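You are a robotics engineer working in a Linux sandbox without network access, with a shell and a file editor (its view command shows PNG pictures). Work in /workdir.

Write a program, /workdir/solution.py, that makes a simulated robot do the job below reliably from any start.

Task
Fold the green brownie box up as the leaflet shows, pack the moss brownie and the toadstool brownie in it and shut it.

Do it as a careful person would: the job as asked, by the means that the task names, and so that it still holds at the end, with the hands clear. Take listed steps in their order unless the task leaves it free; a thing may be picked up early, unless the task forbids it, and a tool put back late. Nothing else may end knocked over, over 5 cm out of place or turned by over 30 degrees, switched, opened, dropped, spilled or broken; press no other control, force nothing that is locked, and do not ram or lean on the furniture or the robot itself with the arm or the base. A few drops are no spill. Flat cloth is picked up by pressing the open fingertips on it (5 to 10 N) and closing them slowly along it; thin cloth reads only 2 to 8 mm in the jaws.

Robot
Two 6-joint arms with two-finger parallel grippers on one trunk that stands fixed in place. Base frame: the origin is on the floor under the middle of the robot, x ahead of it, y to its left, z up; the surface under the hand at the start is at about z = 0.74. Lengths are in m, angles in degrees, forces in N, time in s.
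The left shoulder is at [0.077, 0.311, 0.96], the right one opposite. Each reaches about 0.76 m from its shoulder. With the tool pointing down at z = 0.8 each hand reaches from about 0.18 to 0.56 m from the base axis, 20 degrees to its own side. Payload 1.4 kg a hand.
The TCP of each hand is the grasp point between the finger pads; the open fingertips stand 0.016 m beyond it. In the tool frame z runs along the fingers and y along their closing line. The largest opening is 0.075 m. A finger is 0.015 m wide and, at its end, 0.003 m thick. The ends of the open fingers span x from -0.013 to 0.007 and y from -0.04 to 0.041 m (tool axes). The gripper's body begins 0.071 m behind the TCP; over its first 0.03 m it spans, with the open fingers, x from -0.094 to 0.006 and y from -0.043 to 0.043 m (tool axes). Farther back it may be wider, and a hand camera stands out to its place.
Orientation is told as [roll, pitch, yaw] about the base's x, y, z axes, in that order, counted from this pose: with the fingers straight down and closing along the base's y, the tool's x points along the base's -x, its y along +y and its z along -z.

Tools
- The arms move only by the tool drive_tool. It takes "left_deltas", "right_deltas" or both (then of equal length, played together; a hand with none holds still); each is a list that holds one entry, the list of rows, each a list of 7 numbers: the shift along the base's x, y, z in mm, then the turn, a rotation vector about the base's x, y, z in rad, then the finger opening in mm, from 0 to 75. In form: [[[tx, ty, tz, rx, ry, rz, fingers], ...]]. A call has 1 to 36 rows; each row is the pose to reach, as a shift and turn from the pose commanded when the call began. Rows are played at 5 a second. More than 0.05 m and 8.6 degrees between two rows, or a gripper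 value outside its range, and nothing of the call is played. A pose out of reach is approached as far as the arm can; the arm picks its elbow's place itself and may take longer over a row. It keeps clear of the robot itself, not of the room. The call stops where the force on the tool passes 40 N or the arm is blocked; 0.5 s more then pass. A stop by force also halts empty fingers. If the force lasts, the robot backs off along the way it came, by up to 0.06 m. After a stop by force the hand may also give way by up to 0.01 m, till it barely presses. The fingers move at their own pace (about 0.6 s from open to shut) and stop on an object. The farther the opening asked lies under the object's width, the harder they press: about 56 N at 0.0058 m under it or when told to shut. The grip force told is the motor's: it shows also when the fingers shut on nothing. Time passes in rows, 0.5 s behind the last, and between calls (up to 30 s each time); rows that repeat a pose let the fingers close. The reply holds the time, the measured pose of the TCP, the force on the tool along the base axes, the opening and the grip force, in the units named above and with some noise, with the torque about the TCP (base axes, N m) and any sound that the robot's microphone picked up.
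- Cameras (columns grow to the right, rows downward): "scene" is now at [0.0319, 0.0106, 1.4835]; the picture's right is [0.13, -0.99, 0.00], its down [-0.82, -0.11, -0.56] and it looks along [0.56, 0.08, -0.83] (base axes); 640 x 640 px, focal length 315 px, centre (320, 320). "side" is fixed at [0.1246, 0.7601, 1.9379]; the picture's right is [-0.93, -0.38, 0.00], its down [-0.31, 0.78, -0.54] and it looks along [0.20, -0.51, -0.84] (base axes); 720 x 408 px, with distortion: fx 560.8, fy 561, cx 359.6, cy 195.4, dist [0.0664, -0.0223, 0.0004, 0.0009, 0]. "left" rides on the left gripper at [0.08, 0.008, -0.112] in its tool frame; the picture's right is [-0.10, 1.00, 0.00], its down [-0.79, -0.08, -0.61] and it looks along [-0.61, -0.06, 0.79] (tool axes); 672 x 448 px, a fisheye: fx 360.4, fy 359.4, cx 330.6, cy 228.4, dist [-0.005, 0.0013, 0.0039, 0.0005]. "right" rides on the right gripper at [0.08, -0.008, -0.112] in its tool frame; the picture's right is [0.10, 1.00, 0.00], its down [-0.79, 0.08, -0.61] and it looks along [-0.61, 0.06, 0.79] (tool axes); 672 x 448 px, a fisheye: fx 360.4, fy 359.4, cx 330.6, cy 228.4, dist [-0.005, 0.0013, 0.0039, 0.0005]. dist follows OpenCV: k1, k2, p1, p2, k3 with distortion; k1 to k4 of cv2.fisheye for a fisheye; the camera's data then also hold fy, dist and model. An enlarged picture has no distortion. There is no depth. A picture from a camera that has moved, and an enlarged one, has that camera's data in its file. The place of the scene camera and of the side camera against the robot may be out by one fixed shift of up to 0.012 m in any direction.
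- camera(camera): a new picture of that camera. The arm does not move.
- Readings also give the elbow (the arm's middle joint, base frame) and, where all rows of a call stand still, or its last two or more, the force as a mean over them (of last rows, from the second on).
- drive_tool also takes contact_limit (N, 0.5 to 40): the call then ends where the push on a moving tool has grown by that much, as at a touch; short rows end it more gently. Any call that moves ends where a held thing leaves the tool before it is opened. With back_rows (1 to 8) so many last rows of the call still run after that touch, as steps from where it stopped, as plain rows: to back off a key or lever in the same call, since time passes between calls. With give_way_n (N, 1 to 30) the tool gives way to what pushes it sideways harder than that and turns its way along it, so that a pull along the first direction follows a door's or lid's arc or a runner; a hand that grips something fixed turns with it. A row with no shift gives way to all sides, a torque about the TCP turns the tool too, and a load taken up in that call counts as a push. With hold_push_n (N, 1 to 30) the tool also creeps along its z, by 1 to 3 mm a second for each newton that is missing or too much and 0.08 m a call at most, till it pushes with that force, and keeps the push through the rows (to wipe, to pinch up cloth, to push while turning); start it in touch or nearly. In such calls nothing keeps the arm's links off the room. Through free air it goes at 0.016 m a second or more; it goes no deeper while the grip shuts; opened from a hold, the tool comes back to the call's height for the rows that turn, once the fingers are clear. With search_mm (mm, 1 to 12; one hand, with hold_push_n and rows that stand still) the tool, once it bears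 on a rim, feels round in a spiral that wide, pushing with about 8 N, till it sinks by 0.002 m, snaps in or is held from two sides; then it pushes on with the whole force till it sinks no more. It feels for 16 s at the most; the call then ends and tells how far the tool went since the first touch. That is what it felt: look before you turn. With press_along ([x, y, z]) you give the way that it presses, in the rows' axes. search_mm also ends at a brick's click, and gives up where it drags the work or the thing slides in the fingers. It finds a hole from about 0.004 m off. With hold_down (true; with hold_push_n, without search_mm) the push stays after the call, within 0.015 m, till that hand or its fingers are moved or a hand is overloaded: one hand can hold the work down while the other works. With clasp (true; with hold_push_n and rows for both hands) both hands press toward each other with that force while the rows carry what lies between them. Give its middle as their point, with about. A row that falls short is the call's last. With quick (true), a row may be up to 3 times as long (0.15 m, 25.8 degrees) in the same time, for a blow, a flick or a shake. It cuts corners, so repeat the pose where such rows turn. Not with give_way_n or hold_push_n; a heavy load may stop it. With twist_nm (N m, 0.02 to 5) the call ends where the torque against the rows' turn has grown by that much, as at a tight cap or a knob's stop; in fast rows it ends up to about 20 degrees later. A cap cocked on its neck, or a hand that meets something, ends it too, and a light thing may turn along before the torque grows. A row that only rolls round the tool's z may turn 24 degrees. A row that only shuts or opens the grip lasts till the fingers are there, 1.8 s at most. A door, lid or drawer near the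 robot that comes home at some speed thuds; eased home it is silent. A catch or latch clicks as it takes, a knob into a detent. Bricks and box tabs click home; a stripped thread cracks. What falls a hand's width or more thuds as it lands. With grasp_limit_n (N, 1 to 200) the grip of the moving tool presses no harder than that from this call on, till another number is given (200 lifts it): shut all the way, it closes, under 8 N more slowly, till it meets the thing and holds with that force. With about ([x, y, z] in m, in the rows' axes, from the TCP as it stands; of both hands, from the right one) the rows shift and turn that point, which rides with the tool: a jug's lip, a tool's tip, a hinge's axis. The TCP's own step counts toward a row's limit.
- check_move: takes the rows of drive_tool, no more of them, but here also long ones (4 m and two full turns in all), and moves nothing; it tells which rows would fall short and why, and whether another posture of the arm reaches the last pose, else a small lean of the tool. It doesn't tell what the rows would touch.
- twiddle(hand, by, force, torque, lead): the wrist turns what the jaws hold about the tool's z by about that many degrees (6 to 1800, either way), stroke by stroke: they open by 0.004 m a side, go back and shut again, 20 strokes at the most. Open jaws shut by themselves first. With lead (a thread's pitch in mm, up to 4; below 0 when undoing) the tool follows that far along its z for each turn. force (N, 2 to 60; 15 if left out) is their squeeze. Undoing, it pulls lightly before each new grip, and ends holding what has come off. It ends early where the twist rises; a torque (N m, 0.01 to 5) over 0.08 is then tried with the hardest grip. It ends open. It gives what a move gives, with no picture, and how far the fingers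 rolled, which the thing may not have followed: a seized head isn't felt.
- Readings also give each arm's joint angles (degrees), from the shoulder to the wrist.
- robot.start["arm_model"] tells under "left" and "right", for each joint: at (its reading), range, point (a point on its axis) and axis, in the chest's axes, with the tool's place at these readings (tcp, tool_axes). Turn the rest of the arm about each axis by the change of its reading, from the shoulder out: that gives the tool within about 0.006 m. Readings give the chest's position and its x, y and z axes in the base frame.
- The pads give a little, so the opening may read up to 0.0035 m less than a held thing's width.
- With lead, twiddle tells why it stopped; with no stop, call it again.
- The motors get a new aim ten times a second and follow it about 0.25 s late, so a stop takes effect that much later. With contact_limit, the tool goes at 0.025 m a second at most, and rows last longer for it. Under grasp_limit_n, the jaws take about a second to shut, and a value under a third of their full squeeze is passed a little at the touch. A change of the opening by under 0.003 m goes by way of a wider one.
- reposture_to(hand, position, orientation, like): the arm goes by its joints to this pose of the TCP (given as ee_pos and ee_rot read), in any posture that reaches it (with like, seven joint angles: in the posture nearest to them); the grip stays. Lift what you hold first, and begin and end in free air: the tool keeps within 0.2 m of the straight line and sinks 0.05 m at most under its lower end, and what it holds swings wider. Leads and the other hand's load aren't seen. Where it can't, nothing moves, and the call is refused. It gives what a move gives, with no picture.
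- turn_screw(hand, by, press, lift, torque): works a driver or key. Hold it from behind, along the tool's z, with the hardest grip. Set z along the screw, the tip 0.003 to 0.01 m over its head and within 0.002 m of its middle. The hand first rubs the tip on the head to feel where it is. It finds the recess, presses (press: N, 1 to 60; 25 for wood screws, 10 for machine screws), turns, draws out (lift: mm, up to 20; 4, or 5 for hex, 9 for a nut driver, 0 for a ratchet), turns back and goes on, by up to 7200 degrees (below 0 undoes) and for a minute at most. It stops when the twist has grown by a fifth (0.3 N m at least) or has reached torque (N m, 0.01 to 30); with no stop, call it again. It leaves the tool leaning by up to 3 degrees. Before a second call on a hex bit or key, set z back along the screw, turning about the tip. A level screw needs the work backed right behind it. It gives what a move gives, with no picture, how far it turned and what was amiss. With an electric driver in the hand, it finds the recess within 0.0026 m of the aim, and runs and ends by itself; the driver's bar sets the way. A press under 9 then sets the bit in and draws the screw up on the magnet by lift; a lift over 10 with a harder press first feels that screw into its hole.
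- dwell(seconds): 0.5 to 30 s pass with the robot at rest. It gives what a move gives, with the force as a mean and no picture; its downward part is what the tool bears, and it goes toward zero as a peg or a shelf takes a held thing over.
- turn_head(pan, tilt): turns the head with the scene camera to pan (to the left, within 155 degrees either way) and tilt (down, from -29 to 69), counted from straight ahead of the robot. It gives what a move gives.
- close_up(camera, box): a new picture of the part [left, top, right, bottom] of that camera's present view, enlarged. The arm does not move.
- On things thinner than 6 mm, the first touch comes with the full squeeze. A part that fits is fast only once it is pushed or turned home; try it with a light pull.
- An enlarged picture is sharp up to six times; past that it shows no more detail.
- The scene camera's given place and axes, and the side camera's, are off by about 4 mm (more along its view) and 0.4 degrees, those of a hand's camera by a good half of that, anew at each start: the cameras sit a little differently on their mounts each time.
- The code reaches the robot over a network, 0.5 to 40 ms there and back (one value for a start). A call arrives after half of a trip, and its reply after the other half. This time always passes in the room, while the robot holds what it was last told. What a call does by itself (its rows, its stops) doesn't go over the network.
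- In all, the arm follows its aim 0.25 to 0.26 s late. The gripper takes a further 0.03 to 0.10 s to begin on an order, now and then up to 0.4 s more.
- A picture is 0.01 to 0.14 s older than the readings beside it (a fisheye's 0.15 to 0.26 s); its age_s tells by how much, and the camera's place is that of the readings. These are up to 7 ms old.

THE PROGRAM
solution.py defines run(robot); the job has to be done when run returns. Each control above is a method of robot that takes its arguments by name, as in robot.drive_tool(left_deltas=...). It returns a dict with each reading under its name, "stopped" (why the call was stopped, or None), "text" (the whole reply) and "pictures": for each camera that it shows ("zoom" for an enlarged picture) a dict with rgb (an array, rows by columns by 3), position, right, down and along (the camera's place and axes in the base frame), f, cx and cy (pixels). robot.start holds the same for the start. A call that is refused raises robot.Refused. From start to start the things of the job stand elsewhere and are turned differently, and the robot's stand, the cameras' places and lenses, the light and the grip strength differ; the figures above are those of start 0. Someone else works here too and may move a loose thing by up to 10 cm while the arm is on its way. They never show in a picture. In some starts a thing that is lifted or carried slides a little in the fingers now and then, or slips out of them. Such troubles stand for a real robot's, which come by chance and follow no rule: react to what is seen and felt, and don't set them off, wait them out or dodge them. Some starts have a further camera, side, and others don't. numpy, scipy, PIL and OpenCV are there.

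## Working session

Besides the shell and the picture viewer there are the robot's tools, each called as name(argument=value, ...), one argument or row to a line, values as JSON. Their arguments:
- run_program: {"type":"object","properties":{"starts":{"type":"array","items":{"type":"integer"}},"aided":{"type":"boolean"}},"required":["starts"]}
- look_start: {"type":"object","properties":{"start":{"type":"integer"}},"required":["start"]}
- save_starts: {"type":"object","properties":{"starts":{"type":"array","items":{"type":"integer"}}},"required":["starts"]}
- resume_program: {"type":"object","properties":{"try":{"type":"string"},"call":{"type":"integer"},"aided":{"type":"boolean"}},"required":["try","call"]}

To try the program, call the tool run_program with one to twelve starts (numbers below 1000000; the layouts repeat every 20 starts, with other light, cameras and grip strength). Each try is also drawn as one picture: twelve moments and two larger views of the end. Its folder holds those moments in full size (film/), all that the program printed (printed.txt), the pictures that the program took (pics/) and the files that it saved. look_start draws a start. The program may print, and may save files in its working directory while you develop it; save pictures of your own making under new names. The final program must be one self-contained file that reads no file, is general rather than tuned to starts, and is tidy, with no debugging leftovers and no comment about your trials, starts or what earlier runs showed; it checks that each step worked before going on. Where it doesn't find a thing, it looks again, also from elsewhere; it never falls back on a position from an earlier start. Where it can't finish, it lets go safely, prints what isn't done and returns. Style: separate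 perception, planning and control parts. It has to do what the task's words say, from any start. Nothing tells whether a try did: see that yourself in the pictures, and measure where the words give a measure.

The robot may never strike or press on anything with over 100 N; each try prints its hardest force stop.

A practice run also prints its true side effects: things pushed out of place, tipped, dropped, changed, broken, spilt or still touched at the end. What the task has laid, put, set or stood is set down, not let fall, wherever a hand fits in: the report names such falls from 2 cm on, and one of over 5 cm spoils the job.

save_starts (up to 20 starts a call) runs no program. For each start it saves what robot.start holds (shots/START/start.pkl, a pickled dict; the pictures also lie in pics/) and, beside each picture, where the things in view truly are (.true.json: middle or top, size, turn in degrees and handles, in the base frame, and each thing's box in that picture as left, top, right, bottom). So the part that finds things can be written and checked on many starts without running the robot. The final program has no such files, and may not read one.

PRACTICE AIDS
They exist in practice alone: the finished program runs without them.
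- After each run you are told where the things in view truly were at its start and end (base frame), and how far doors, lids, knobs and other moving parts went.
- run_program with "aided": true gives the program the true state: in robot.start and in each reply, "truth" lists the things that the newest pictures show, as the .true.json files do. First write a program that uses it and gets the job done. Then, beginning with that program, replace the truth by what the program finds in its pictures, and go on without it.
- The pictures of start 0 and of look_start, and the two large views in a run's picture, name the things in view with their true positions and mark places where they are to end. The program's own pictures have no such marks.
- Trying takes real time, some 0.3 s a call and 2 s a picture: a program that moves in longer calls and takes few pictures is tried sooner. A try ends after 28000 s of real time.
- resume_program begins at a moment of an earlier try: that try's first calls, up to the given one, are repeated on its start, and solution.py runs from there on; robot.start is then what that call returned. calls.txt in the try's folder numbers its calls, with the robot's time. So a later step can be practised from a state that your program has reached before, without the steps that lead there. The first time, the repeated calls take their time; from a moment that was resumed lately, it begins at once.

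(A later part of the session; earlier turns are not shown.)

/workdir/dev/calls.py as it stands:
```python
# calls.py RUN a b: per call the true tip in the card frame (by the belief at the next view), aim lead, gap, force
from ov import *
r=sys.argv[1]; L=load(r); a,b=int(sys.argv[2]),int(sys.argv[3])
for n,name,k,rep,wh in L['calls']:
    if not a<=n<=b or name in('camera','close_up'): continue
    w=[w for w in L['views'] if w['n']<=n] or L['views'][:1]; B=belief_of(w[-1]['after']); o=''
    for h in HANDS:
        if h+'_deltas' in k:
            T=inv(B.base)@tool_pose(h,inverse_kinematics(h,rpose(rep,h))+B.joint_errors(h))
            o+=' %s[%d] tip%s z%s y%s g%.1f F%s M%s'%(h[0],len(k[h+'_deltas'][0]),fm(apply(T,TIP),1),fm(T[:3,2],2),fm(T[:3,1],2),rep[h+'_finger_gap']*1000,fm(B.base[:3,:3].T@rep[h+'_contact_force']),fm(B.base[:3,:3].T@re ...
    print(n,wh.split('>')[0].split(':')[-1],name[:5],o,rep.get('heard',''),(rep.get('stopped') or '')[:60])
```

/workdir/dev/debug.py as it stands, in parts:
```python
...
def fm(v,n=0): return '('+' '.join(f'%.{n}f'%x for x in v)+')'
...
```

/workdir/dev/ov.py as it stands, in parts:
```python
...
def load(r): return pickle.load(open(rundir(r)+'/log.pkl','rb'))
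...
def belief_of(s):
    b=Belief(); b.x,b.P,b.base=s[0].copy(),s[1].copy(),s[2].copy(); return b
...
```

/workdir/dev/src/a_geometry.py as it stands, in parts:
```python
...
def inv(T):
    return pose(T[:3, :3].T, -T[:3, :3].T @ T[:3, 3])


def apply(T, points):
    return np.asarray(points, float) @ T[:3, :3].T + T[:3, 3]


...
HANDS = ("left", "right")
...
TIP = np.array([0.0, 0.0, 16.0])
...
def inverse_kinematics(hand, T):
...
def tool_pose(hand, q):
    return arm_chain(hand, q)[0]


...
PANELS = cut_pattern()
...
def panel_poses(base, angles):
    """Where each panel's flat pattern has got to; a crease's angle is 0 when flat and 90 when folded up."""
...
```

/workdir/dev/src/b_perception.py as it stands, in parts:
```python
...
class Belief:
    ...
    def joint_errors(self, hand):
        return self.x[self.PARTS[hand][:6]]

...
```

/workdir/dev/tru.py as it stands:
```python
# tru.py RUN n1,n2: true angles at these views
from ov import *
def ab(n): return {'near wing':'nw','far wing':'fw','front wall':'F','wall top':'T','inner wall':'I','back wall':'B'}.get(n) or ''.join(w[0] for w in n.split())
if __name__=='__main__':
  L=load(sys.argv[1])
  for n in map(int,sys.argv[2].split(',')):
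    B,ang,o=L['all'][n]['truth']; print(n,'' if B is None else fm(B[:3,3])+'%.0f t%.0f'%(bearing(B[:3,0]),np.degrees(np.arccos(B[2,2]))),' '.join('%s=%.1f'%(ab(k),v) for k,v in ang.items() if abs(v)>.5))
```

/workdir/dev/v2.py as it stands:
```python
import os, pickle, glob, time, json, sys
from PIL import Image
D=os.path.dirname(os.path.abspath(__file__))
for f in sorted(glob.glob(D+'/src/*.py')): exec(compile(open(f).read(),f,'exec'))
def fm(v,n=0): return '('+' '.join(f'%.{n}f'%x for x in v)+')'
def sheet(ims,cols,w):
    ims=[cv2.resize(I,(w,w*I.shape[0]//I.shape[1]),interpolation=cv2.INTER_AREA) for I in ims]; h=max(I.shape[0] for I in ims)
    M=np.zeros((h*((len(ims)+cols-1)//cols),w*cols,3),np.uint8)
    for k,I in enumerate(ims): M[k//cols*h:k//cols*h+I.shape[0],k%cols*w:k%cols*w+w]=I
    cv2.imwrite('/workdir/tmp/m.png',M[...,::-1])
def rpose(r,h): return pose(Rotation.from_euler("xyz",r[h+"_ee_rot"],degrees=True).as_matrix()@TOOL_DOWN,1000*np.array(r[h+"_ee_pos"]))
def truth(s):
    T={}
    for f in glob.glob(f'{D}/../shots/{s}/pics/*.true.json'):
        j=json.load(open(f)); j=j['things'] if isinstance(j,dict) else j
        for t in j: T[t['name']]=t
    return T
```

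```bash
cd /workdir; grep -n -A14 '== tuck' runs/053_start111/log.txt | cut -c1-190 | head -75
```

```text
240:421 703s == tuck the lid in
241-422 708s look tuck_lid:1684>approach:1231 l g0 F(-4 3 4)
242-424 709s  #424 L ok 219*0.87 (409 -109)-3 mv0 err(-10 -6 1)-0.7 t0/0 
243-428 720s look tuck_lid:1694 l g0 F(-1 -0 -3)
244-432 721s  #430 S ok 344*0.78 (411 -111)-1 mv3 err(-9 -6 0)-0.5 t0/0 B=91~0/90 l=49~1/49
245-432 721s  #431 L ok 137*0.97 (410 -111)-1 mv0 err(-10 -6 1)-0.4 t0/0 
246-432 721s  #432 R NO 115*0.80 (410 -111)-1 mv0 err(-10 -6 1)-0.4 t0/0 
247-432 721s   rivals [28] -35 
248-435 728s look tuck_lid:1697>tuck_flap:1724 l g0 F(-7 8 4)
249-438 729s  #437 S ok 320*0.74 (411 -111)-1 mv1 err(-9 -6 0)-0.4 t0/0 l=54~1/54 f=119~1/116
250-438 729s  #438 L ok 181*0.88 (411 -111)-1 mv0 err(-9 -6 0)-0.4 t0/0 f=119~1/116
251-438 729s   rivals [28] 17 -2 
252-439 732s look tuck_lid:1697>tuck_flap:1724 l g0 F(1 1 5)
253-442 733s  #441 S ok 309*0.74 (411 -112)-1 mv0 err(-9 -7 0)-1.3 t0/0 B=86~0/85 f=121~1/119
254-442 733s  #442 L ok 209*0.91 (411 -112)-1 mv0 err(-9 -7 0)-1.2 t0/0 
--
269:460 758s == tuck the lid in
270-461 767s look tuck_lid:1684>approach:1231 l g0 F(-5 3 4)
271-463 768s  #463 L ok 318*0.88 (408 -104)-0 mv0 err(-10 -7 0)-1.0 t0/0 
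272-467 779s look tuck_lid:1694 l g0 F(-0 1 -4)
273-471 780s  #469 S ok 345*0.80 (409 -106)-0 mv2 err(-9 -7 1)-1.1 t0/0 B=91~0/90 l=53~1/53
274-471 780s  #470 L ok 147*0.95 (409 -106)0 mv0 err(-9 -7 1)-1.0 t0/0 
275-471 780s  #471 R NO 89*0.85 (409 -106)0 mv0 err(-9 -7 1)-1.0 t0/0 
276-471 780s   rivals [27] -37 
277-474 787s look tuck_lid:1697>tuck_flap:1724 l g0 F(-5 8 4)
278-477 788s  #476 S ok 326*0.75 (409 -106)-0 mv0 err(-9 -7 0)-1.0 t0/0 l=55~1/55 f=115~1/112
279-477 788s  #477 L ok 133*0.92 (409 -106)0 mv0 err(-9 -7 0)-1.0 t0/0 f=115~1/112
280-477 788s   rivals [27] 18 -5 
281-478 791s look tuck_lid:1697>tuck_flap:1724 l g0 F(2 2 5)
282-481 792s  #480 S ok 306*0.75 (409 -106)0 mv0 err(-9 -7 0)-0.7 t0/0 B=87~0/86 f=117~1/114
283-481 792s  #481 L ok 184*0.89 (408 -106)0 mv0 err(-10 -7 0)-0.7 t0/0 f=117~1/114
--
298:499 816s == tuck the lid in
299-500 825s look tuck_lid:1684>approach:1231 l g5 F(-3 1 4)
300-502 826s  #502 L ok 292*0.88 (407 -104)1 mv0 err(-10 -7 0)-0.8 t0/0 
301-506 838s look tuck_lid:1694 l g0 F(-1 1 -3)
302-510 839s  #508 S ok 343*0.82 (407 -105)1 mv2 err(-10 -6 1)-0.7 t0/0 
303-510 839s  #509 L ok 157*0.90 (407 -105)1 mv0 err(-10 -6 1)-0.6 t0/0 
304-510 839s  #510 R NO 90*0.82 (407 -105)1 mv0 err(-10 -6 1)-0.6 t0/0 
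305-510 839s   rivals [25] -24 
306-513 845s look tuck_lid:1697>tuck_flap:1724 l g0 F(-5 6 2)
307-516 846s  #515 S ok 315*0.77 (407 -105)1 mv0 err(-10 -6 0)-0.6 t0/0 l=57~1/57 f=114~1/111
308-516 846s  #516 L ok 135*0.90 (407 -105)1 mv0 err(-10 -6 0)-0.6 t0/0 f=114~1/111
309-516 846s   rivals [26] 17 -6 
310-517 849s look tuck_lid:1697>tuck_flap:1724 l g0 F(2 1 4)
311-520 850s  #519 S ok 304*0.78 (406 -106)2 mv1 err(-10 -7 0)-1.0 t0/0 B=86~0/85 l=65~1/65 f=115~1/113
312-520 850s  #520 L ok 179*0.88 (406 -106)2 mv0 err(-10 -7 0)-0.9 t0/0 f=115~1/113
--
327:538 875s == tuck the lid in
328-539 884s look tuck_lid:1684>approach:1231 l g8 F(-2 2 4)
329-541 885s  #541 L ok 303*0.87 (404 -103)3 mv0 err(-10 -6 0)-0.7 t0/0 
330-545 896s look tuck_lid:1694 l g0 F(-1 1 -4)
331-549 897s  #547 S ok 332*0.82 (405 -106)3 mv3 err(-9 -6 1)-0.8 t0/0 
332-549 897s  #548 L ok 154*0.88 (405 -106)3 mv0 err(-9 -6 1)-0.7 t0/0 
333-549 897s  #549 R NO 91*0.80 (405 -106)3 mv0 err(-9 -6 1)-0.7 t0/0 
334-549 897s   rivals [22] -18 
335-552 904s look tuck_lid:1697>tuck_flap:1724 l g0 F(-4 6 3)
336-555 905s  #554 S ok 301*0.78 (405 -106)3 mv0 err(-9 -7 0)-0.6 t0/0 l=58~1/58 f=115~1/112
337-555 905s  #555 L ok 163*0.89 (405 -106)3 mv0 err(-9 -7 0)-0.5 t0/0 f=116~1/112
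338-555 905s   rivals [27] 16 -9 
339-556 908s look tuck_lid:1697>tuck_flap:1724 l g0 F(2 1 4)
340-559 909s  #558 S ok 292*0.78 (404 -107)4 mv1 err(-9 -6 0)-0.9 t0/0 B=86~0/85 l=66~1/66 f=117~1/114
341-559 909s  #559 L ok 167*0.89 (404 -107)4 mv0 err(-9 -6 0)-0.8 t0/0 f=117~1/114
--
356:577 934s == tuck the lid in
357-578 941s look tuck_lid:1683>restore_tray:1524>take_tray:1504>approach:1231 
358-580 942s  #580 L ok 349*0.91 (401 -105)6 mv1 err(-9 -7 0)-0.5 t0/0 
359-582 947s   jaws left 36.7->8.9 (0,25)
360-582 947s look tuck_lid:1683>restore_tray:1524>take_tray:1508 l g9 F(-1 -0 2)
361-584 948s  #584 L ok 224*0.82 (402 -106)5 mv1 err(-8 -7 0)-1.1 t0/0 
362-587 952s   jaws left 8.9->29.8 (30,None)
363-588 954s look tuck_lid:1683>restore_tray:1527 
364-591 955s  #590 L ok 374*0.90 (394 -113)-4 mv2 err(-9 -6 1)-0.8 t0/0 
365-591 955s  #591 S ok 382*0.94 (393 -113)-4 mv1 err(-10 -6 1)-0.7 t0/0 
366-592 959s look tuck_lid:1684>approach:1231 l g0 F(-6 2 5)
```

```bash
cd /workdir; grep -A40 '== tuck' runs/053_start103/log.txt | cut -c1-190 | head -40
```

```text
392 665s == tuck the lid in
393 669s look tuck_lid:1684>approach:1231 l g15 F(-5 2 5)
395 670s  #395 L ok 273*0.90 (399 -102)-1 mv0 err(-11 -1 0)-0.4 t0/0 
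399 682s look tuck_lid:1694 l g0 F(-1 1 -3)
403 683s  #401 S ok 326*0.77 (401 -103)-0 mv2 err(-11 -1 1)-0.5 t0/0 B=92~0/90 l=59~1/59
403 683s  #402 L ok 133*0.89 (401 -103)-0 mv1 err(-11 -1 1)-0.3 t0/0 
403 683s  #403 R ok 158*0.81 (400 -102)-0 mv1 err(-12 -0 1)-0.2 t0/0 
403 683s   rivals [28] -24 
406 689s look tuck_lid:1697>tuck_flap:1724 l g0 F(-5 8 3)
409 690s  #408 S ok 308*0.72 (402 -103)-0 mv2 err(-10 -2 0)-0.4 t0/0 l=63~1/63 f=110~1/108
409 690s  #409 L ok 127*0.89 (402 -103)-0 mv0 err(-10 -2 0)-0.3 t0/0 
409 690s   rivals [22] 13 5 
410 693s look tuck_lid:1697>tuck_flap:1724 l g0 F(-5 7 4)
413 694s  #412 S ok 299*0.71 (402 -103)-0 mv0 err(-10 -2 0)-0.4 t0/0 B=87~0/86 l=69~1/69 f=117~1/115
413 694s  #413 L ok 129*0.87 (402 -103)-0 mv0 err(-10 -2 0)-0.4 t0/0 
413 694s   rivals [18] 10 5 
416 700s look tuck_lid:1703 l g0 F(5 -3 -4)
419 701s  #418 S ok 297*0.80 (399 -101)3 mv3 err(-10 -1 0)-0.2 t0/0 
419 701s  #419 L ok 132*0.86 (399 -101)3 mv0 err(-10 -1 0)-0.2 t0/0 
419 701s   rivals [26] 15 5 
420 706s =>  F=90 T=88 I=99 B=87 l=73 f=98 ns=91 nw=95 nfe=90 nbe=90 fs=90 fw=92 ffe=90 fbe=90
420 706s == press the lid shut
426 738s look press_lid:1749 
428 739s  #428 S ok 303*0.90 (399 -102)3 mv1 err(-11 -2 0)-0.1 t0/0 l=95~1 f=91~5
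428 739s   rivals [24] 22 -18 
428 739s =>  F=90 T=88 I=98 B=89 l=95 f=91 ns=91 nw=95 nfe=90 nbe=90 fs=90 fw=92 ffe=90 fbe=90
428 739s end left (0.0 -0.1 1.2 0.8 -0.3 -1.4) right (-0.5 -0.2 1.3 1.1 1.1 0.9)
```

```bash
cd /workdir; sed -n 254,268p runs/053_start111/log.txt | cut -c1-190; cd dev; python3 calls.py 053_start111 426 459; python3 tru.py 053_start111 430,437,441,445,448,450,452,454; echo; python3 calls.py 053_start103 397 421;  python3 tru.py 053_start103 401,408,412,418
```

```text
442 733s  #442 L ok 209*0.91 (411 -112)-1 mv0 err(-9 -7 0)-1.2 t0/0 
442 733s   rivals [29] 21 -3 
445 739s look tuck_lid:1703 l g0 F(6 -2 -4)
448 740s  #447 S ok 314*0.77 (410 -108)-1 mv4 err(-8 -7 0)-0.6 t0/0 l=62~1/61 f=69~1/70
448 740s  #448 L ok 164*0.81 (410 -107)-0 mv0 err(-8 -6 1)-0.4 t0/0 
448 740s   rivals 3 [22] -12 OTHER
448 740s !! <run_path>.Stumble: the flap didn't go in ['tuck_lid:1705']
450 745s   jaws right 51.7->66.7 (67,None)
453 749s   jaws left 0.0->25.1 (25,None)
456 757s look recover:1293 
460 758s  #458 S ok 521*0.96 (409 -104)0 mv4 err(-9 -7 0)-1.0 t0/0 B=48~1 l=34~1/35 f=71~1/70
460 758s  #459 L ok 151*0.93 (409 -104)0 mv0 err(-9 -7 0)-1.0 t0/0 
460 758s  #460 R ok 324*0.83 (408 -104)-0 mv1 err(-10 -7 0)-1.0 t0/0 
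460 758s   rivals 31 18 72 [73] OTHER
460 758s =>  F=90 T=90 I=96 B=47 l=35 f=70 ns=90 nw=94 nfe=90 nbe=90 fs=91 fw=93 ffe=90 fbe=90
426 1688 drive  r[15] tip(8.8 -168.5 33.0) z(0.16 0.92 -0.36) y(0.01 0.36 0.93) g29.6 F(0 -1 2) M(-0.06 0.04 0.09)  
427 1689 drive  r[21] tip(11.5 -56.7 75.9) z(0.16 0.77 -0.62) y(-0.00 0.63 0.78) g51.7 F(5 -4 0) M(0.15 0.06 0.10)  
428 1690 drive  l[7] tip(4.3 116.0 153.8) z(0.20 -0.86 -0.47) y(0.04 0.48 -0.87) g0.0 F(-1 -0 -3) M(-0.13 -0.03 -0.03)  
429 1694 dwell   
433 1697 drive  l[3] tip(0.0 59.6 158.8) z(0.18 -0.86 -0.47) y(0.05 0.48 -0.87) g0.0 F(-6 4 2) M(0.02 0.06 -0.06)  
434 1697 drive  l[9] tip(-2.2 49.9 121.3) z(0.17 -0.86 -0.48) y(0.01 0.49 -0.87) g0.0 F(-6 7 4) M(0.05 0.09 -0.14)  
435 1697 drive  l[3] tip(-2.9 41.8 114.8) z(0.17 -0.86 -0.49) y(0.00 0.50 -0.87) g0.0 F(-7 8 4) M(0.01 -0.08 -0.05)  
436 1697 dwell   
439 1697 drive  l[4] tip(-6.9 41.2 93.0) z(0.16 -0.87 -0.47) y(0.03 0.48 -0.88) g0.0 F(1 1 5) M(0.10 0.12 0.09)  
440 1697 dwell   
443 1697 drive  l[5] tip(-15.2 50.0 66.0) z(0.14 -0.86 -0.49) y(0.01 0.50 -0.87) g0.0 F(0 -1 3) M(0.03 0.04 0.12)  
444 1698 drive  r[5] tip(11.1 -54.3 70.8) z(0.16 0.69 -0.70) y(0.01 0.71 0.70) g51.9 F(-7 -1 5) M(0.16 -0.02 -0.03)  
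445 1699 drive  l[3] tip(0.3 94.9 85.1) z(0.19 -0.86 -0.48) y(0.01 0.49 -0.87) g0.0 F(6 -2 -4) M(0.03 -0.07 0.14)  
446 1703 dwell   
449 1284 drive  r[5] tip(11.8 -57.6 70.4) z(0.17 0.69 -0.70) y(0.02 0.71 0.70) g51.7 F(3 -0 -1) M(0.05 -0.02 -0.00)  
450 1284 drive  r[3] tip(11.6 -58.1 70.2) z(0.17 0.69 -0.70) y(0.02 0.71 0.70) g66.7 F(2 -0 -2) M(0.10 -0.03 -0.01)  
451 1284 drive  r[3] tip(10.1 -99.3 116.0) z(0.19 0.68 -0.71) y(0.01 0.72 0.69) g66.7 F(-0 0 -1) M(-0.13 0.02 -0.13)  
452 1284 drive  l[5] tip(1.5 90.1 84.3) z(0.17 -0.86 -0.49) y(0.02 0.50 -0.87) g0.0 F(2 -1 -1) M(0.08 0.11 0.13)  
453 1284 drive  l[3] tip(2.2 90.5 85.0) z(0.17 -0.86 -0.48) y(0.02 0.49 -0.87) g25.1 F(1 -1 -0) M(0.09 0.11 0.11)  
454 1284 drive  l[3] tip(-7.8 136.1 108.0) z(0.18 -0.86 -0.48) y(0.04 0.49 -0.87) g25.1 F(4 -2 -2) M(0.06 -0.07 0.13)  
455 1284 drive  r[11] tip(-134.1 -346.3 184.6) z(0.02 -0.01 -1.00) y(-0.02 1.00 -0.01) g74.7 F(6 -2 2) M(0.03 -0.08 -0.05)  
456 1284 drive  l[17] tip(-147.2 535.7 183.4) z(0.01 0.00 -1.00) y(0.00 1.00 0.00) g74.7 F(0 -1 -4) M(-0.03 -0.11 0.05)  
457 1293 dwell   
430 (420 -105 740)-1 t0 B=90.4 l=49.1 fbe=90.0 nbe=90.0 f=55.0 fw=93.0 nw=93.1 fs=89.9 ns=90.0 T=80.7 F=89.6 I=98.6
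437 (420 -105 740)-1 t0 f=116.3 B=89.1 fbe=89.6 l=54.4 T=80.7 nbe=90.0 fw=93.0 nw=93.1 I=98.6 F=89.6 nfe=89.6 ffe=89.6
441 (420 -105 740)0 t0 f=119.3 T=80.7 B=84.8 fbe=89.3 l=64.1 nbe=89.5 I=98.6 F=89.6 nfe=89.6 nw=93.1 ffe=89.6 fw=93.0

397 1688 drive  r[14] tip(12.4 -171.4 25.8) z(0.15 0.93 -0.35) y(-0.00 0.35 0.94) g29.6 F(1 -1 2) M(-0.06 0.05 0.08)  
398 1689 drive  r[21] tip(7.7 -58.9 62.9) z(0.15 0.77 -0.61) y(0.03 0.62 0.79) g51.6 F(4 -4 -1) M(0.15 0.02 0.05)  
399 1690 drive  l[7] tip(0.3 114.1 155.0) z(0.18 -0.86 -0.47) y(0.02 0.48 -0.88) g0.0 F(-1 1 -3) M(-0.14 -0.03 -0.01)  
400 1694 dwell   
404 1697 drive  l[3] tip(1.1 75.8 134.9) z(0.18 -0.87 -0.46) y(0.03 0.48 -0.88) g0.0 F(-5 3 2) M(-0.02 0.06 -0.10)  
405 1697 drive  l[9] tip(1.4 58.4 105.9) z(0.18 -0.86 -0.47) y(0.03 0.48 -0.87) g0.0 F(-6 7 4) M(0.08 0.04 -0.04)  
406 1697 drive  l[3] tip(0.9 51.3 100.6) z(0.18 -0.86 -0.48) y(0.01 0.49 -0.87) g0.0 F(-5 8 3) M(-0.03 -0.08 -0.07)  
407 1697 dwell   
410 1697 drive  l[3] tip(0.2 47.8 94.2) z(0.17 -0.86 -0.48) y(0.02 0.49 -0.87) g0.0 F(-5 7 4) M(0.06 0.05 -0.04)  
411 1697 dwell   
414 1697 drive  l[5] tip(-8.1 49.8 70.5) z(0.16 -0.87 -0.47) y(0.02 0.48 -0.88) g0.0 F(0 2 4) M(0.10 0.15 0.10)  
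415 1698 drive  r[5] tip(7.8 -56.7 60.0) z(0.14 0.69 -0.71) y(0.03 0.71 0.70) g51.6 F(-2 -3 -2) M(0.17 -0.04 0.02)  
416 1699 drive  l[3] tip(-3.7 97.3 85.0) z(0.17 -0.86 -0.49) y(-0.01 0.49 -0.87) g0.0 F(5 -3 -4) M(0.04 -0.04 0.10)  
417 1703 dwell   
420 1706 drive  l[10] tip(2.1 32.3 145.0) z(0.27 -0.51 -0.81) y(0.03 0.85 -0.53) g0.0 F(-5 5 -1) M(-0.09 -0.08 -0.10)  
421 1739 drive  l[16] tip(-3.2 37.8 58.4) z(0.26 -0.49 -0.83) y(0.00 0.86 -0.50) g0.0 F(0 2 13) M(0.12 0.10 -0.04)  
401 (412 -102 740)0 t0 B=90.4 fbe=90.1 nbe=90.1 l=59.3 f=55.4 fw=92.1 nw=93.8 fs=88.9 ns=89.8 T=82.0 F=89.6 I=97.3
408 (412 -101 740)0 t0 f=108.5 B=89.3 T=82.0 fbe=89.7 nbe=90.1 l=62.6 I=97.3 F=89.6 nfe=89.6 ffe=89.6 fw=92.1 nw=93.8
412 (412 -101 740)0 t0 f=114.9 T=82.0 B=85.8 fbe=89.3 nbe=89.9 l=69.4 I=97.3 F=89.6 nfe=89.6 ffe=89.6 fw=92.0 nw=93.8
418 (409 -100 740)3 t0 B=86.4 T=82.0 f=96.5 fbe=89.3 l=73.7 nbe=89.6 F=89.6 I=97.3 ffe=89.6 nfe=89.6 fw=91.7 nw=93.7Traceback (most recent call last):
  File "/workdir/dev/tru.py", line 7, in <module>
    B,ang,o=L['all'][n]['truth']; print(n,'' if B is None else fm(B[:3,3])+'%.0f t%.0f'%(bearing(B[:3,0]),np.degrees(np.arccos(B[2,2]))),' '.join('%s=%.1f'%(ab(k),v) for k,v in ang.items() if abs(v)>.5))
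            ~~~~~~~~^^^
KeyError: 445
```

```bash
cd /workdir/dev; cat > t15.py <<'E'
# t15.py RUN..: per tuck: where the left tip sat on the flap (true angles)
from ov import *
for r in sys.argv[1:]:
    L=load(r); calls={c[0]:c for c in L['calls']}; print(r); line=''
    def tips(n,B):
        rep=[c for c in L['calls'] if c[0]<=n and 'left_ee_pos' in c[3]][-1][3]
        return [apply(inv(B.base)@tool_pose(h,inverse_kinematics(h,rpose(rep,h))+B.joint_errors(h)),TIP) for h in HANDS]
    for w in L['views']:
        if 'tuck' not in w['where'] or w['camera']!='scene' or 'restore' in w['where']: continue
        B=belief_of(w['after']); a={**B.angles,**w['truth'][1]}; F=panel_poses(np.eye(4),a)['flap']
        H=apply(F,[0,-PANELS['flap'][2],1.5]); E=apply(F,[0,-320,1.5]); l,rt=tips(w['n'],B)
        if 'tuck_flap' in w['where']: line+=' | l%.0f f%.0f r%.0f'%(a['lid']+a['back wall']-90,a['flap'],np.linalg.norm((l-H)[1:]))
        elif not line: line='%d l%.0f Rz%.0f'%(w['n'],a['lid']+a['back wall']-90,rt[2])
        else:
            l2,_=tips(w['n']-3,B); print('  ',line,'| home',fm(l2[1:]),'Rz%.0f'%rt[2],'=> l%.0f f%.0f'%(a['lid']+a['back wall']-90,a['flap']),'edge',fm(E[1:])); line=''
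E
python3 t15.py 053_start103 053_start105 053_start109 053_start110 053_start111 053_start114 053_start115 053_start117 053_start119
```

```text
053_start103
   401 l60 Rz63 | l62 f108 r27 | l65 f115 r26 | home (49 68) Rz60 => l70 f96 edge (61 57)
053_start105
   379 l55 Rz67 | l56 f114 r29 | l63 f115 r30 | home (49 66) Rz63 => l67 f96 edge (61 64)
   418 l57 Rz66 | l60 f112 r28 | l64 f116 r28 | home (50 69) Rz62 => l68 f96 edge (61 64)
   457 l56 Rz66 | l58 f113 r29 | l63 f112 r32 | home (49 68) Rz61 => l68 f96 edge (61 63)
   496 l56 Rz66 | l58 f112 r30 | l63 f114 r30 | home (49 70) Rz61 => l67 f94 edge (63 66)
   535 l55 Rz66 | l56 f112 r28 | l64 f114 r29 | home (51 69) Rz62 => l66 f94 edge (63 67)
   588 l53 Rz68 | l54 f111 r30 | l60 f115 r35 | home (49 70) Rz64 => l63 f69 edge (82 87)
   627 l54 Rz67 | l56 f114 r31 | l60 f117 r35 | home (50 70) Rz64 => l62 f70 edge (82 90)
   666 l54 Rz67 | l55 f111 r30 | l59 f117 r35 | home (49 70) Rz64 => l62 f70 edge (81 92)
053_start109
   444 l57 Rz64 | l59 f111 r27 | l64 f112 r31 | home (48 67) Rz62 => l67 f97 edge (61 65)
   483 l57 Rz65 | l59 f112 r28 | l64 f111 r31 | home (49 69) Rz62 => l66 f94 edge (63 67)
   522 l58 Rz64 | l59 f112 r28 | l65 f115 r29 | home (49 69) Rz61 => l67 f94 edge (63 66)
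   561 l56 Rz65 | l58 f111 r27 | l63 f112 r32 | home (49 68) Rz62 => l64 f68 edge (82 87)
   614 l56 Rz65 | l58 f110 r30 | l62 f114 r30 | home (49 69) Rz63 => l65 f68 edge (84 84)
   653 l55 Rz66 | l56 f112 r31 | l61 f115 r32 | home (49 70) Rz63 => l64 f68 edge (84 85)
053_start110
   384 l56 Rz65 | l58 f112 r30 | l64 f115 r30 | home (46 69) Rz61 => l67 f97 edge (61 64)
   423 l56 Rz66 | l56 f114 r30 | l62 f114 r33 | home (50 68) Rz61 => l70 f96 edge (61 59)
053_start111
   430 l50 Rz76 | l54 f116 r29 | l59 f119 r40 | home (47 65) Rz68 => l60 f70 edge (81 97)
   469 l53 Rz73 | l54 f112 r34 | l60 f114 r39 | home (48 69) Rz68 => l64 f70 edge (82 85)
   508 l54 Rz72 | l55 f111 r32 | l60 f113 r38 | home (50 67) Rz67 => l65 f70 edge (82 83)
   547 l55 Rz71 | l56 f112 r31 | l61 f114 r34 | home (49 68) Rz64 => l67 f96 edge (61 64)
   600 l53 Rz72 | l54 f116 r33 | l57 f114 r43 | home (50 66) Rz69 => l61 f70 edge (80 94)
   639 l52 Rz73 | l53 f112 r32 | l56 f115 r45 | home (50 67) Rz69 => l60 f69 edge (79 96)
053_start114
   445 l40 Rz83 | home (74 35) Rz77 => l45 f55 edge (75 149)
    | l48 f108 r27 | l60 f113 r32 | home (52 68) Rz63 => l69 f96 edge (61 59)
053_start115
   613 l50 Rz70 | l52 f108 r32 | l61 f113 r32 | home (51 68) Rz62 => l68 f96 edge (61 62)
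053_start117
   445 l57 Rz67 | l58 f113 r32 | l62 f115 r33 | home (48 72) Rz65 => l68 f100 edge (61 62)
053_start119
   372 l50 Rz71 | l50 f114 r32 | l58 f116 r42 | home (49 68) Rz64 => l64 f68 edge (84 87)
   411 l55 Rz66 | l56 f111 r32 | l62 f112 r34 | home (49 69) Rz61 => l68 f96 edge (61 63)
```

```bash
cd /workdir/dev; python3 ov.py 053_start111 437,441,447,438,442,448 3 520 raw
```

```text
(no output)
```

```bash
cd /workdir/dev; grep -A16 '== tuck' ../runs/053_start114/log.txt | cut -c1-170 | head -40; python3 calls.py 053_start114 441 443;  python3 tru.py 053_start114 445; python3 ov.py 053_start114 445,446,447 3 560 raw
```

```text
436 700s == tuck the lid in
437 704s look tuck_lid:1684>approach:1231 l g8 F(-4 1 3)
439 705s  #439 L ok 237*0.84 (403 -104)-2 mv1 err(-2 3 1)+1.1 t0/0 
443 717s look tuck_lid:1694 l g0 F(-0 0 -3)
447 718s  #445 S ok 382*0.84 (405 -103)-1 mv2 err(-1 2 1)+0.9 t0/0 B=91~0/90 l=39~1/40
447 718s  #446 L ok 143*0.89 (405 -103)-1 mv0 err(-1 2 1)+0.9 t0/0 
447 718s  #447 R NO 114*0.79 (405 -103)-1 mv0 err(-1 2 1)+0.9 t0/0 
447 718s   rivals [34] -21 
447 718s !! <run_path>.Stumble: the wings didn't go in ['tuck_lid:1696']
449 722s   jaws right 52.4->67.1 (67,None)
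452 726s   jaws left 0.2->25.0 (25,None)
455 734s look recover:1293 
459 735s  #457 S ok 482*0.94 (406 -93)0 mv11 err(-1 2 0)+0.3 t0/0 B=44~1 l=19~1/19
459 735s  #458 L ok 129*0.95 (406 -92)0 mv0 err(-1 3 0)+0.3 t0/0 
459 735s  #459 R ok 379*0.76 (405 -93)0 mv0 err(-2 2 0)+0.2 t0/0 
459 735s   rivals -5 [74] 71 OTHER
459 735s =>  F=90 T=87 I=99 B=44 l=20 f=55 ns=91 nw=95 nfe=91 nbe=91 fs=91 fw=93 ffe=90 fbe=90
459 735s == tuck the lid in
460 742s look tuck_lid:1684>approach:1231 l g14 F(-5 1 3)
462 743s  #462 L ok 354*0.86 (405 -93)0 mv0 err(-2 2 0)+0.2 t0/0 
466 755s look tuck_lid:1694 l g0 F(-0 -0 -3)
470 756s  #468 S ok 341*0.81 (406 -93)0 mv1 err(-2 2 1)+0.1 t0/0 B=91~0/90 l=44~1/44
470 756s  #469 L ok 166*0.90 (406 -94)0 mv0 err(-2 1 1)+0.1 t0/0 
470 756s  #470 R NO 113*0.74 (406 -94)0 mv0 err(-2 1 1)+0.1 t0/0 
470 756s   rivals [29] -15 
473 762s look tuck_lid:1697>tuck_flap:1724 l g0 F(-1 6 3)
476 763s  #475 S ok 299*0.76 (406 -93)0 mv0 err(-2 2 0)+0.2 t0/0 l=48~1/48 f=111~2/108
476 763s  #476 L ok 133*0.88 (406 -94)0 mv0 err(-2 1 0)+0.3 t0/0 f=112~2/108
476 763s   rivals [26] 17 -6 
477 767s look tuck_lid:1697>tuck_flap:1724 l g0 F(1 1 5)
480 768s  #479 S ok 295*0.75 (404 -97)2 mv4 err(-1 2 0)-0.0 t0/0 B=86~1/85 l=65~1/65 f=116~1/113
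480 768s  #480 L ok 127*0.87 (404 -97)2 mv0 err(-1 2 0)+0.0 t0/0 f=116~1/113
480 768s   rivals [20] 9 -8 
483 774s look tuck_lid:1703 l g0 F(6 -2 -3)
441 1688 drive  r[15] tip(10.3 -173.5 30.8) z(0.18 0.91 -0.37) y(0.04 0.36 0.93) g29.5 F(1 -2 1) M(-0.12 0.06 0.11)  
442 1689 drive  r[21] tip(15.8 -55.7 83.6) z(0.19 0.76 -0.62) y(0.01 0.63 0.78) g52.4 F(6 -3 0) M(0.16 0.01 0.11)  
443 1690 drive  l[7] tip(2.0 117.0 150.4) z(0.18 -0.85 -0.50) y(-0.00 0.51 -0.86) g0.2 F(-0 0 -3) M(-0.13 -0.01 -0.03)  
445 (406 -105 740)-2 t0 l=39.6 B=90.4 fbe=90.0 nbe=90.0 fw=93.0 f=54.9 nw=93.6 fs=90.2 T=80.1 ns=90.8 F=89.6 I=99.2
```

View /workdir/tmp/m.png

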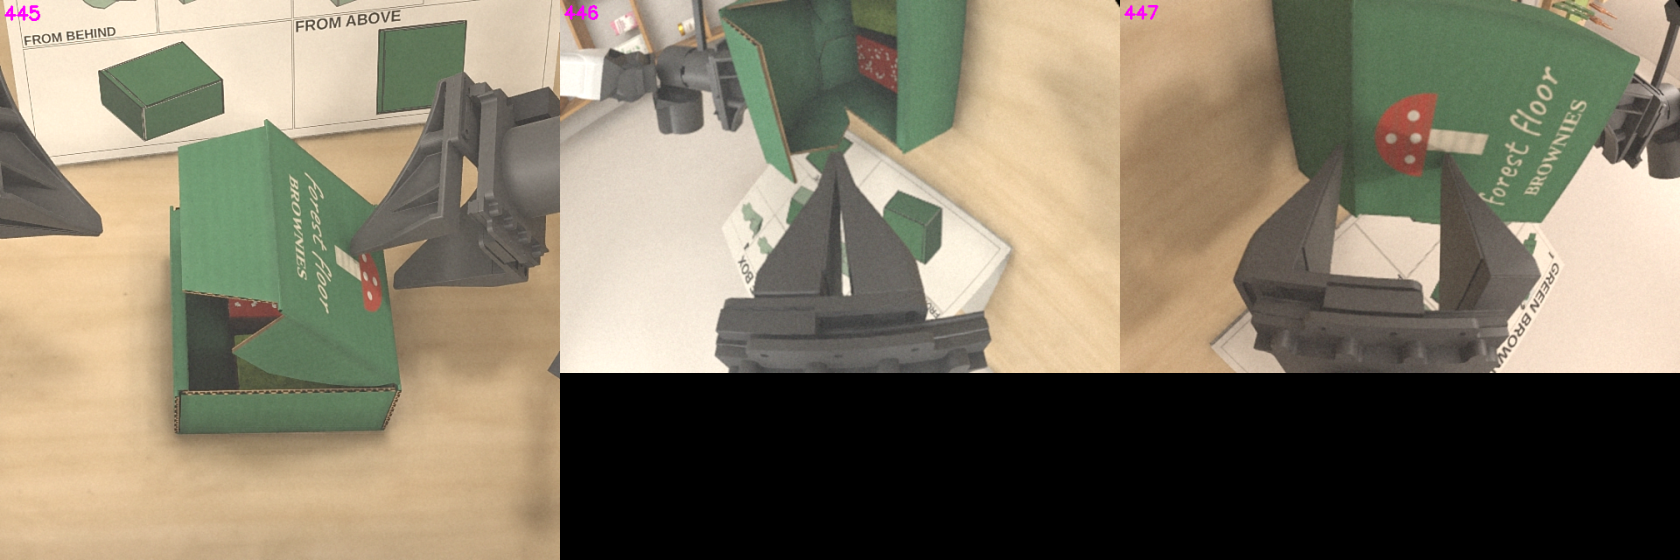

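```bash
cd /workdir/dev; python3 - <<'E'
from ov import *
for r in ['053_start105','053_start119']:
    L=load(r); names={}
    for n,a in L['all'].items():
        for t in a['things']:
            if not t['name'].startswith('green'): names.setdefault(t['name'],[]).append((n,t))
    print(r)
    for k,v in names.items():
        print('  ',k,len(v),{a:b for a,b in v[0][1].items() if a not in('name','box')})
        if 'moss' in k: print('     last',v[-1][0],{a:b for a,b in v[-1][1].items() if a not in('name','box')})
E
cat ../runs/053_start105/printed.txt | head; grep -E 'jaws left.*\(0,10\)|heard' ../runs/053_start1*/log.txt | grep -v click | cut -c1-120
```

```text
053_start105
   moss brownie 196 {'centre': [0.467, 0.325, 0.758], 'size': [0.05, 0.085, 0.02], 'yaw': 103.0, 'tilt': 0, 'foot_top_z': [0.748, 0.768]}
     last 696 {'centre': [0.364, -0.124, 0.753], 'size': [0.05, 0.085, 0.02], 'yaw': -1.0, 'tilt': 0, 'foot_top_z': [0.743, 0.763]}
   toadstool brownie 196 {'centre': [0.35, 0.298, 0.758], 'size': [0.05, 0.085, 0.02], 'yaw': 103.0, 'tilt': 0, 'foot_top_z': [0.748, 0.768]}
   wafer ridge roll 58 {'centre': [0.298, 0.52, 0.76], 'size': [0.013, 0.12, 0.013], 'yaw': 0.0, 'tilt': 0, 'foot_top_z': [0.753, 0.766]}
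   marble wafer board 57 {'centre': [0.298, 0.52, 0.748], 'size': [0.16, 0.06, 0.016], 'yaw': -90.0, 'tilt': 0, 'foot_top_z': [0.74, 0.756]}
   cottage fence 48 {'centre': [0.408, 0.475, 0.771], 'size': [0.09, 0.007, 0.05], 'yaw': -90.0, 'tilt': 0, 'foot_top_z': [0.746, 0.796]}
   forked fir half 82 {'centre': [0.458, 0.458, 0.788], 'size': [0.072, 0.007, 0.084], 'yaw': -90.0, 'tilt': 0, 'foot_top_z': [0.746, 0.83]}
   cottage door 42 {'centre': [0.408, 0.572, 0.775], 'size': [0.03, 0.007, 0.058], 'yaw': -90.0, 'tilt': 0, 'foot_top_z': [0.746, 0.804]}
   marble brownie board 42 {'centre': [0.408, 0.311, 0.744], 'size': [0.1, 0.24, 0.008], 'yaw': 103.0, 'tilt': 0, 'foot_top_z': [0.74, 0.748]}
   fir drying rack 42 {'centre': [0.458, 0.51, 0.749], 'size': [0.21, 0.15, 0.018], 'yaw': -90.0, 'tilt': 0, 'foot_top_z': [0.74, 0.758]}
   pointed fir half 40 {'centre': [0.508, 0.458, 0.792], 'size': [0.072, 0.007, 0.092], 'yaw': -90.0, 'tilt': 0, 'foot_top_z': [0.746, 0.838]}
   brownie box leaflet 9 {'centre': [0.69, -0.187, 0.873], 'size': [0.42, 0.193, 0.265], 'yaw': -80.0, 'tilt': 0, 'foot_top_z': [0.74, 1.005]}
053_start119
   moss brownie 108 {'centre': [0.554, 0.114, 0.758], 'size': [0.05, 0.085, 0.02], 'yaw': 107.0, 'tilt': 0, 'foot_top_z': [0.748, 0.768]}
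     last 438 {'centre': [0.358, -0.096, 0.753], 'size': [0.05, 0.085, 0.02], 'yaw': 2.0, 'tilt': 0, 'foot_top_z': [0.743, 0.763]}
   toadstool brownie 108 {'centre': [0.44, 0.079, 0.758], 'size': [0.05, 0.085, 0.02], 'yaw': 107.0, 'tilt': 0, 'foot_top_z': [0.748, 0.768]}
   wafer ridge roll 33 {'centre': [0.298, 0.32, 0.76], 'size': [0.013, 0.12, 0.013], 'yaw': 0.0, 'tilt': 0, 'foot_top_z': [0.753, 0.766]}
   cottage door 29 {'centre': [0.408, 0.372, 0.775], 'size': [0.03, 0.007, 0.058], 'yaw': -90.0, 'tilt': 0, 'foot_top_z': [0.746, 0.804]}
   marble wafer board 26 {'centre': [0.298, 0.32, 0.748], 'size': [0.16, 0.06, 0.016], 'yaw': -90.0, 'tilt': 0, 'foot_top_z': [0.74, 0.756]}
   forked fir half 41 {'centre': [0.458, 0.362, 0.788], 'size': [0.072, 0.007, 0.084], 'yaw': -90.0, 'tilt': 0, 'foot_top_z': [0.746, 0.83]}
   cottage fence 22 {'centre': [0.408, 0.275, 0.771], 'size': [0.09, 0.007, 0.05], 'yaw': -90.0, 'tilt': 0, 'foot_top_z': [0.746, 0.796]}
   fir drying rack 21 {'centre': [0.458, 0.31, 0.749], 'size': [0.21, 0.15, 0.018], 'yaw': -90.0, 'tilt': 0, 'foot_top_z': [0.74, 0.758]}
   brownie box leaflet 2 {'centre': [0.651, -0.424, 0.873], 'size': [0.42, 0.193, 0.265], 'yaw': -107.0, 'tilt': 0, 'foot_top_z': [0.74, 1.005]}
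   marble brownie board 31 {'centre': [0.497, 0.097, 0.744], 'size': [0.1, 0.24, 0.008], 'yaw': 107.0, 'tilt': 0, 'foot_top_z': [0.74, 0.748]}
   pointed fir half 19 {'centre': [0.508, 0.362, 0.792], 'size': [0.072, 0.007, 0.092], 'yaw': -90.0, 'tilt': 0, 'foot_top_z': [0.746, 0.838]}
Trying to tuck the lid in: the flap didn't go in
Trying to tuck the lid in: the flap didn't go in
Trying to tuck the lid in: the flap didn't go in
Trying to tuck the lid in: the flap didn't go in
Trying to tuck the lid in: the flap didn't go in
Trying to tuck the lid in: the flap didn't go in
Trying to tuck the lid in: the flap didn't go in
Trying to tuck the lid in: the flap didn't go in
Not done: tuck the lid in; press the lid shut.
../runs/053_start103/log.txt:344 601s   jaws left 72.0->40.8 (0,10)
../runs/053_start103/log.txt:376 641s   jaws left 72.0->40.0 (0,10)
../runs/053_start105/log.txt:322 571s   jaws left 72.1->41.7 (0,10)
../runs/053_start105/log.txt:353 609s   jaws left 72.8->40.5 (0,10)
../runs/053_start109/log.txt:389 663s   jaws left 72.0->41.2 (0,10)
../runs/053_start109/log.txt:419 701s   jaws left 72.0->42.2 (0,10)
../runs/053_start110/log.txt:329 583s   jaws left 72.1->40.8 (0,10)
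../runs/053_start110/log.txt:360 622s   jaws left 72.1->40.8 (0,10)
../runs/053_start111/log.txt:346 600s   jaws left 72.0->39.9 (0,10)
../runs/053_start111/log.txt:375 637s   jaws left 70.9->40.5 (0,10)
../runs/053_start111/log.txt:405 679s   jaws left 71.1->37.8 (0,10)
../runs/053_start114/log.txt:314 564s   jaws left 72.0->40.7 (0,10)
../runs/053_start114/log.txt:420 677s   jaws left 70.6->38.2 (0,10)
../runs/053_start115/log.txt:559 936s   jaws left 71.8->40.3 (0,10)
../runs/053_start115/log.txt:590 974s   jaws left 71.8->41.4 (0,10)
../runs/053_start117/log.txt:389 689s   jaws left 71.6->38.8 (0,10)
../runs/053_start117/log.txt:420 727s   jaws left 72.0->41.2 (0,10)
../runs/053_start119/log.txt:315 573s   jaws left 74.5->41.5 (0,10)
../runs/053_start119/log.txt:347 614s   jaws left 70.9->38.5 (0,10)
```

```bash
cd /workdir/dev; cat > t16.py <<'E'
from ov import *
for r in sys.argv[1:]:
    L=load(r); o=r+' '
    for n,name,k,rep,wh in L['calls']:
        if 'carry' in wh and name=='drive_tool' and 'left_deltas' in k:
            g=rep['left_finger_gap']*1000
            if k.get('grasp_limit_n'): o+='\n   %d lim%d'%(n,k['grasp_limit_n'])
            if g<60: o+=' [g%.1f G%.1f Fz%.0f z%.0f]'%(g,rep['left_grip_force'],rep['left_contact_force'][2],rep['left_ee_pos'][2]*1000)
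    print(o)
E
python3 t16.py 053_start105 053_start119 053_start103 053_start110 053_start109 053_start111 053_start117 052_start4 052_start13 2>&1 | cut -c1-260
```

```text
053_start105 
   322 lim10 [g41.7 G6.6 Fz4 z776] [g36.9 G7.1 Fz-0 z863] [g36.9 G7.5 Fz2 z795] [g36.9 G7.3 Fz-2 z795] [g36.9 G6.6 Fz-2 z790] [g36.9 G7.2 Fz4 z779] [g55.9 G0.3 Fz-0 z780] [g55.9 G0.1 Fz-4 z858]
   353 lim10 [g40.5 G8.5 Fz4 z773] [g39.9 G5.9 Fz-0 z863] [g39.9 G6.4 Fz2 z793] [g39.9 G6.2 Fz-2 z794] [g39.9 G6.4 Fz-3 z794] [g40.1 G6.7 Fz4 z772] [g56.1 G0.1 Fz3 z772] [g56.1 G0.0 Fz-5 z857]
053_start119 
   315 lim10 [g41.5 G8.3 Fz2 z765] [g37.8 G7.5 Fz1 z860] [g37.8 G6.7 Fz2 z770] [g37.8 G7.1 Fz-3 z770] [g37.8 G6.7 Fz-4 z791] [g37.9 G7.2 Fz5 z764] [g55.9 G0.4 Fz3 z762] [g55.9 G0.0 Fz-3 z845]
   347 lim10 [g38.5 G7.1 Fz4 z765] [g38.5 G6.6 Fz-2 z862] [g38.5 G6.5 Fz2 z784] [g38.5 G6.7 Fz-2 z780] [g38.5 G6.3 Fz-6 z780] [g38.5 G7.0 Fz2 z766] [g55.4 G0.0 Fz3 z766] [g55.4 G0.1 Fz-4 z847]
053_start103 
   344 lim10 [g40.8 G6.7 Fz4 z771] [g40.8 G6.4 Fz2 z866] [g40.8 G6.2 Fz2 z786] [g40.8 G6.5 Fz-3 z784] [g40.8 G6.6 Fz-3 z784] [g40.8 G6.4 Fz4 z770] [g55.6 G0.2 Fz3 z766] [g55.6 G0.0 Fz-4 z857]
   376 lim10 [g40.0 G6.5 Fz4 z768] [g40.0 G6.3 Fz-2 z849] [g40.0 G6.4 Fz3 z787] [g39.2 G6.1 Fz-3 z791] [g39.2 G6.4 Fz-2 z790] [g39.2 G6.7 Fz4 z773] [g56.0 G0.1 Fz-0 z774] [g56.0 G0.0 Fz-1 z871]
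053_start110 
   329 lim10 [g40.8 G6.7 Fz3 z772] [g40.8 G6.2 Fz1 z863] [g40.8 G6.1 Fz1 z790] [g40.8 G6.0 Fz0 z790] [g40.8 G6.1 Fz-1 z786] [g40.8 G7.2 Fz2 z770] [g55.8 G0.5 Fz3 z770] [g55.8 G0.1 Fz-4 z843]
   360 lim10 [g40.8 G8.7 Fz3 z772] [g40.5 G6.5 Fz1 z858] [g40.5 G6.2 Fz2 z793] [g40.5 G6.7 Fz-1 z794] [g40.5 G7.2 Fz3 z774] [g56.4 G0.0 Fz2 z773] [g56.4 G0.1 Fz-4 z846]
053_start109 
   389 lim10 [g41.2 G6.0 Fz4 z773] [g38.6 G7.9 Fz2 z870] [g38.6 G8.2 Fz1 z788] [g38.6 G7.9 Fz-1 z785] [g38.6 G8.2 Fz-2 z785] [g38.6 G8.2 Fz5 z770] [g55.7 G0.4 Fz3 z770] [g55.7 G0.0 Fz-4 z852]
   419 lim10 [g42.2 G4.5 Fz3 z770] [g40.3 G6.7 Fz0 z854] [g38.4 G7.9 Fz-1 z777] [g38.4 G8.2 Fz-4 z778] [g38.4 G8.2 Fz-3 z782] [g38.4 G9.3 Fz-0 z773] [g56.4 G0.2 Fz-1 z770] [g56.4 G0.0 Fz-1 z849]
053_start111 
   346 lim10 [g39.9 G6.9 Fz4 z773] [g39.9 G7.1 Fz1 z862] [g39.9 G7.1 Fz-1 z794] [g39.9 G6.7 Fz1 z782] [g55.9 G0.1 Fz0 z782] [g55.9 G0.1 Fz-4 z853]
   375 lim10 [g40.5 G7.8 Fz5 z773] [g39.9 G6.6 Fz2 z876]
   405 lim10 [g37.8 G7.7 Fz4 z771] [g37.8 G7.8 Fz-2 z854] [g37.8 G7.4 Fz1 z797] [g37.8 G7.8 Fz-1 z792] [g37.8 G7.3 Fz-1 z792] [g37.8 G7.3 Fz4 z772] [g55.9 G0.0 Fz-0 z772] [g55.9 G0.0 Fz-0 z843]
053_start117 
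   389 lim10 [g38.8 G10.9 Fz-1 z768] [g38.4 G7.3 Fz1 z849] [g38.4 G8.4 Fz1 z797] [g38.4 G8.1 Fz1 z797] [g38.4 G7.7 Fz1 z796] [g38.4 G8.2 Fz3 z768] [g56.4 G0.1 Fz2 z767] [g56.4 G0.0 Fz-4 z837]
   420 lim10 [g41.2 G5.4 Fz2 z774] [g38.4 G6.4 Fz-1 z856] [g38.4 G6.9 Fz2 z791] [g38.4 G6.1 Fz-4 z791] [g38.4 G7.2 Fz-5 z795] [g38.4 G7.1 Fz4 z773] [g56.2 G0.1 Fz4 z773] [g56.4 G0.1 Fz-4 z852]
052_start4 
   390 lim7 [g40.3 G7.9 Fz4 z775] [g40.0 G6.6 Fz2 z844] [g40.0 G6.8 Fz2 z795] [g40.0 G6.5 Fz-1 z789] [g40.0 G6.7 Fz-2 z789] [g40.0 G7.1 Fz3 z772] [g56.2 G0.1 Fz2 z771] [g56.2 G0.1 Fz-3 z854]
   420 lim7 [g42.5 G13.5 Fz4 z776] [g39.6 G5.2 Fz1 z849] [g29.9 G0.1 Fz0 z871]
Traceback (most recent call last):
  File "/workdir/dev/t16.py", line 3, in <module>
    L=load(r); o=r+' '
  File "/workdir/dev/ov.py", line 4, in load
    def load(r): return pickle.load(open(rundir(r)+'/log.pkl','rb'))
                                         ~~~~~~^^^
  File "/workdir/dev/ov.py", line 3, in rundir
    def rundir(r): return sorted(glob.glob(f'{D}/../runs/{r}*'))[0]
                          ~~~~~~~~~~~~~~~~~~~~~~~~~~~~~~~~~~~~~~^^^
IndexError: list index out of range
```

```bash
cd /workdir; ls runs | grep -E '^05[0-2]' | tr '\n' ' '; ls runs/053_start119/film; python3 - <<'E'
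from PIL import Image
im=Image.open('/workdir/runs/053_start119/film.png'); print(im.size)
E
```

```text
050_start1 050_start13 050_start3 050_start6 051_start1 051_start13 051_start16 051_start3 051_start6 051_start8 052_start0 052_start1 052_start12 052_start16 052_start3 052_start4 052_start6 052_start7 052_start9 00_0s.png
01_32s.png
02_59s.png
03_98s.png
04_150s.png
05_216s.png
06_272s.png
07_385s.png
08_533s.png
09_635s.png
10_673s.png
11_775s.png
(1280, 1000)
```

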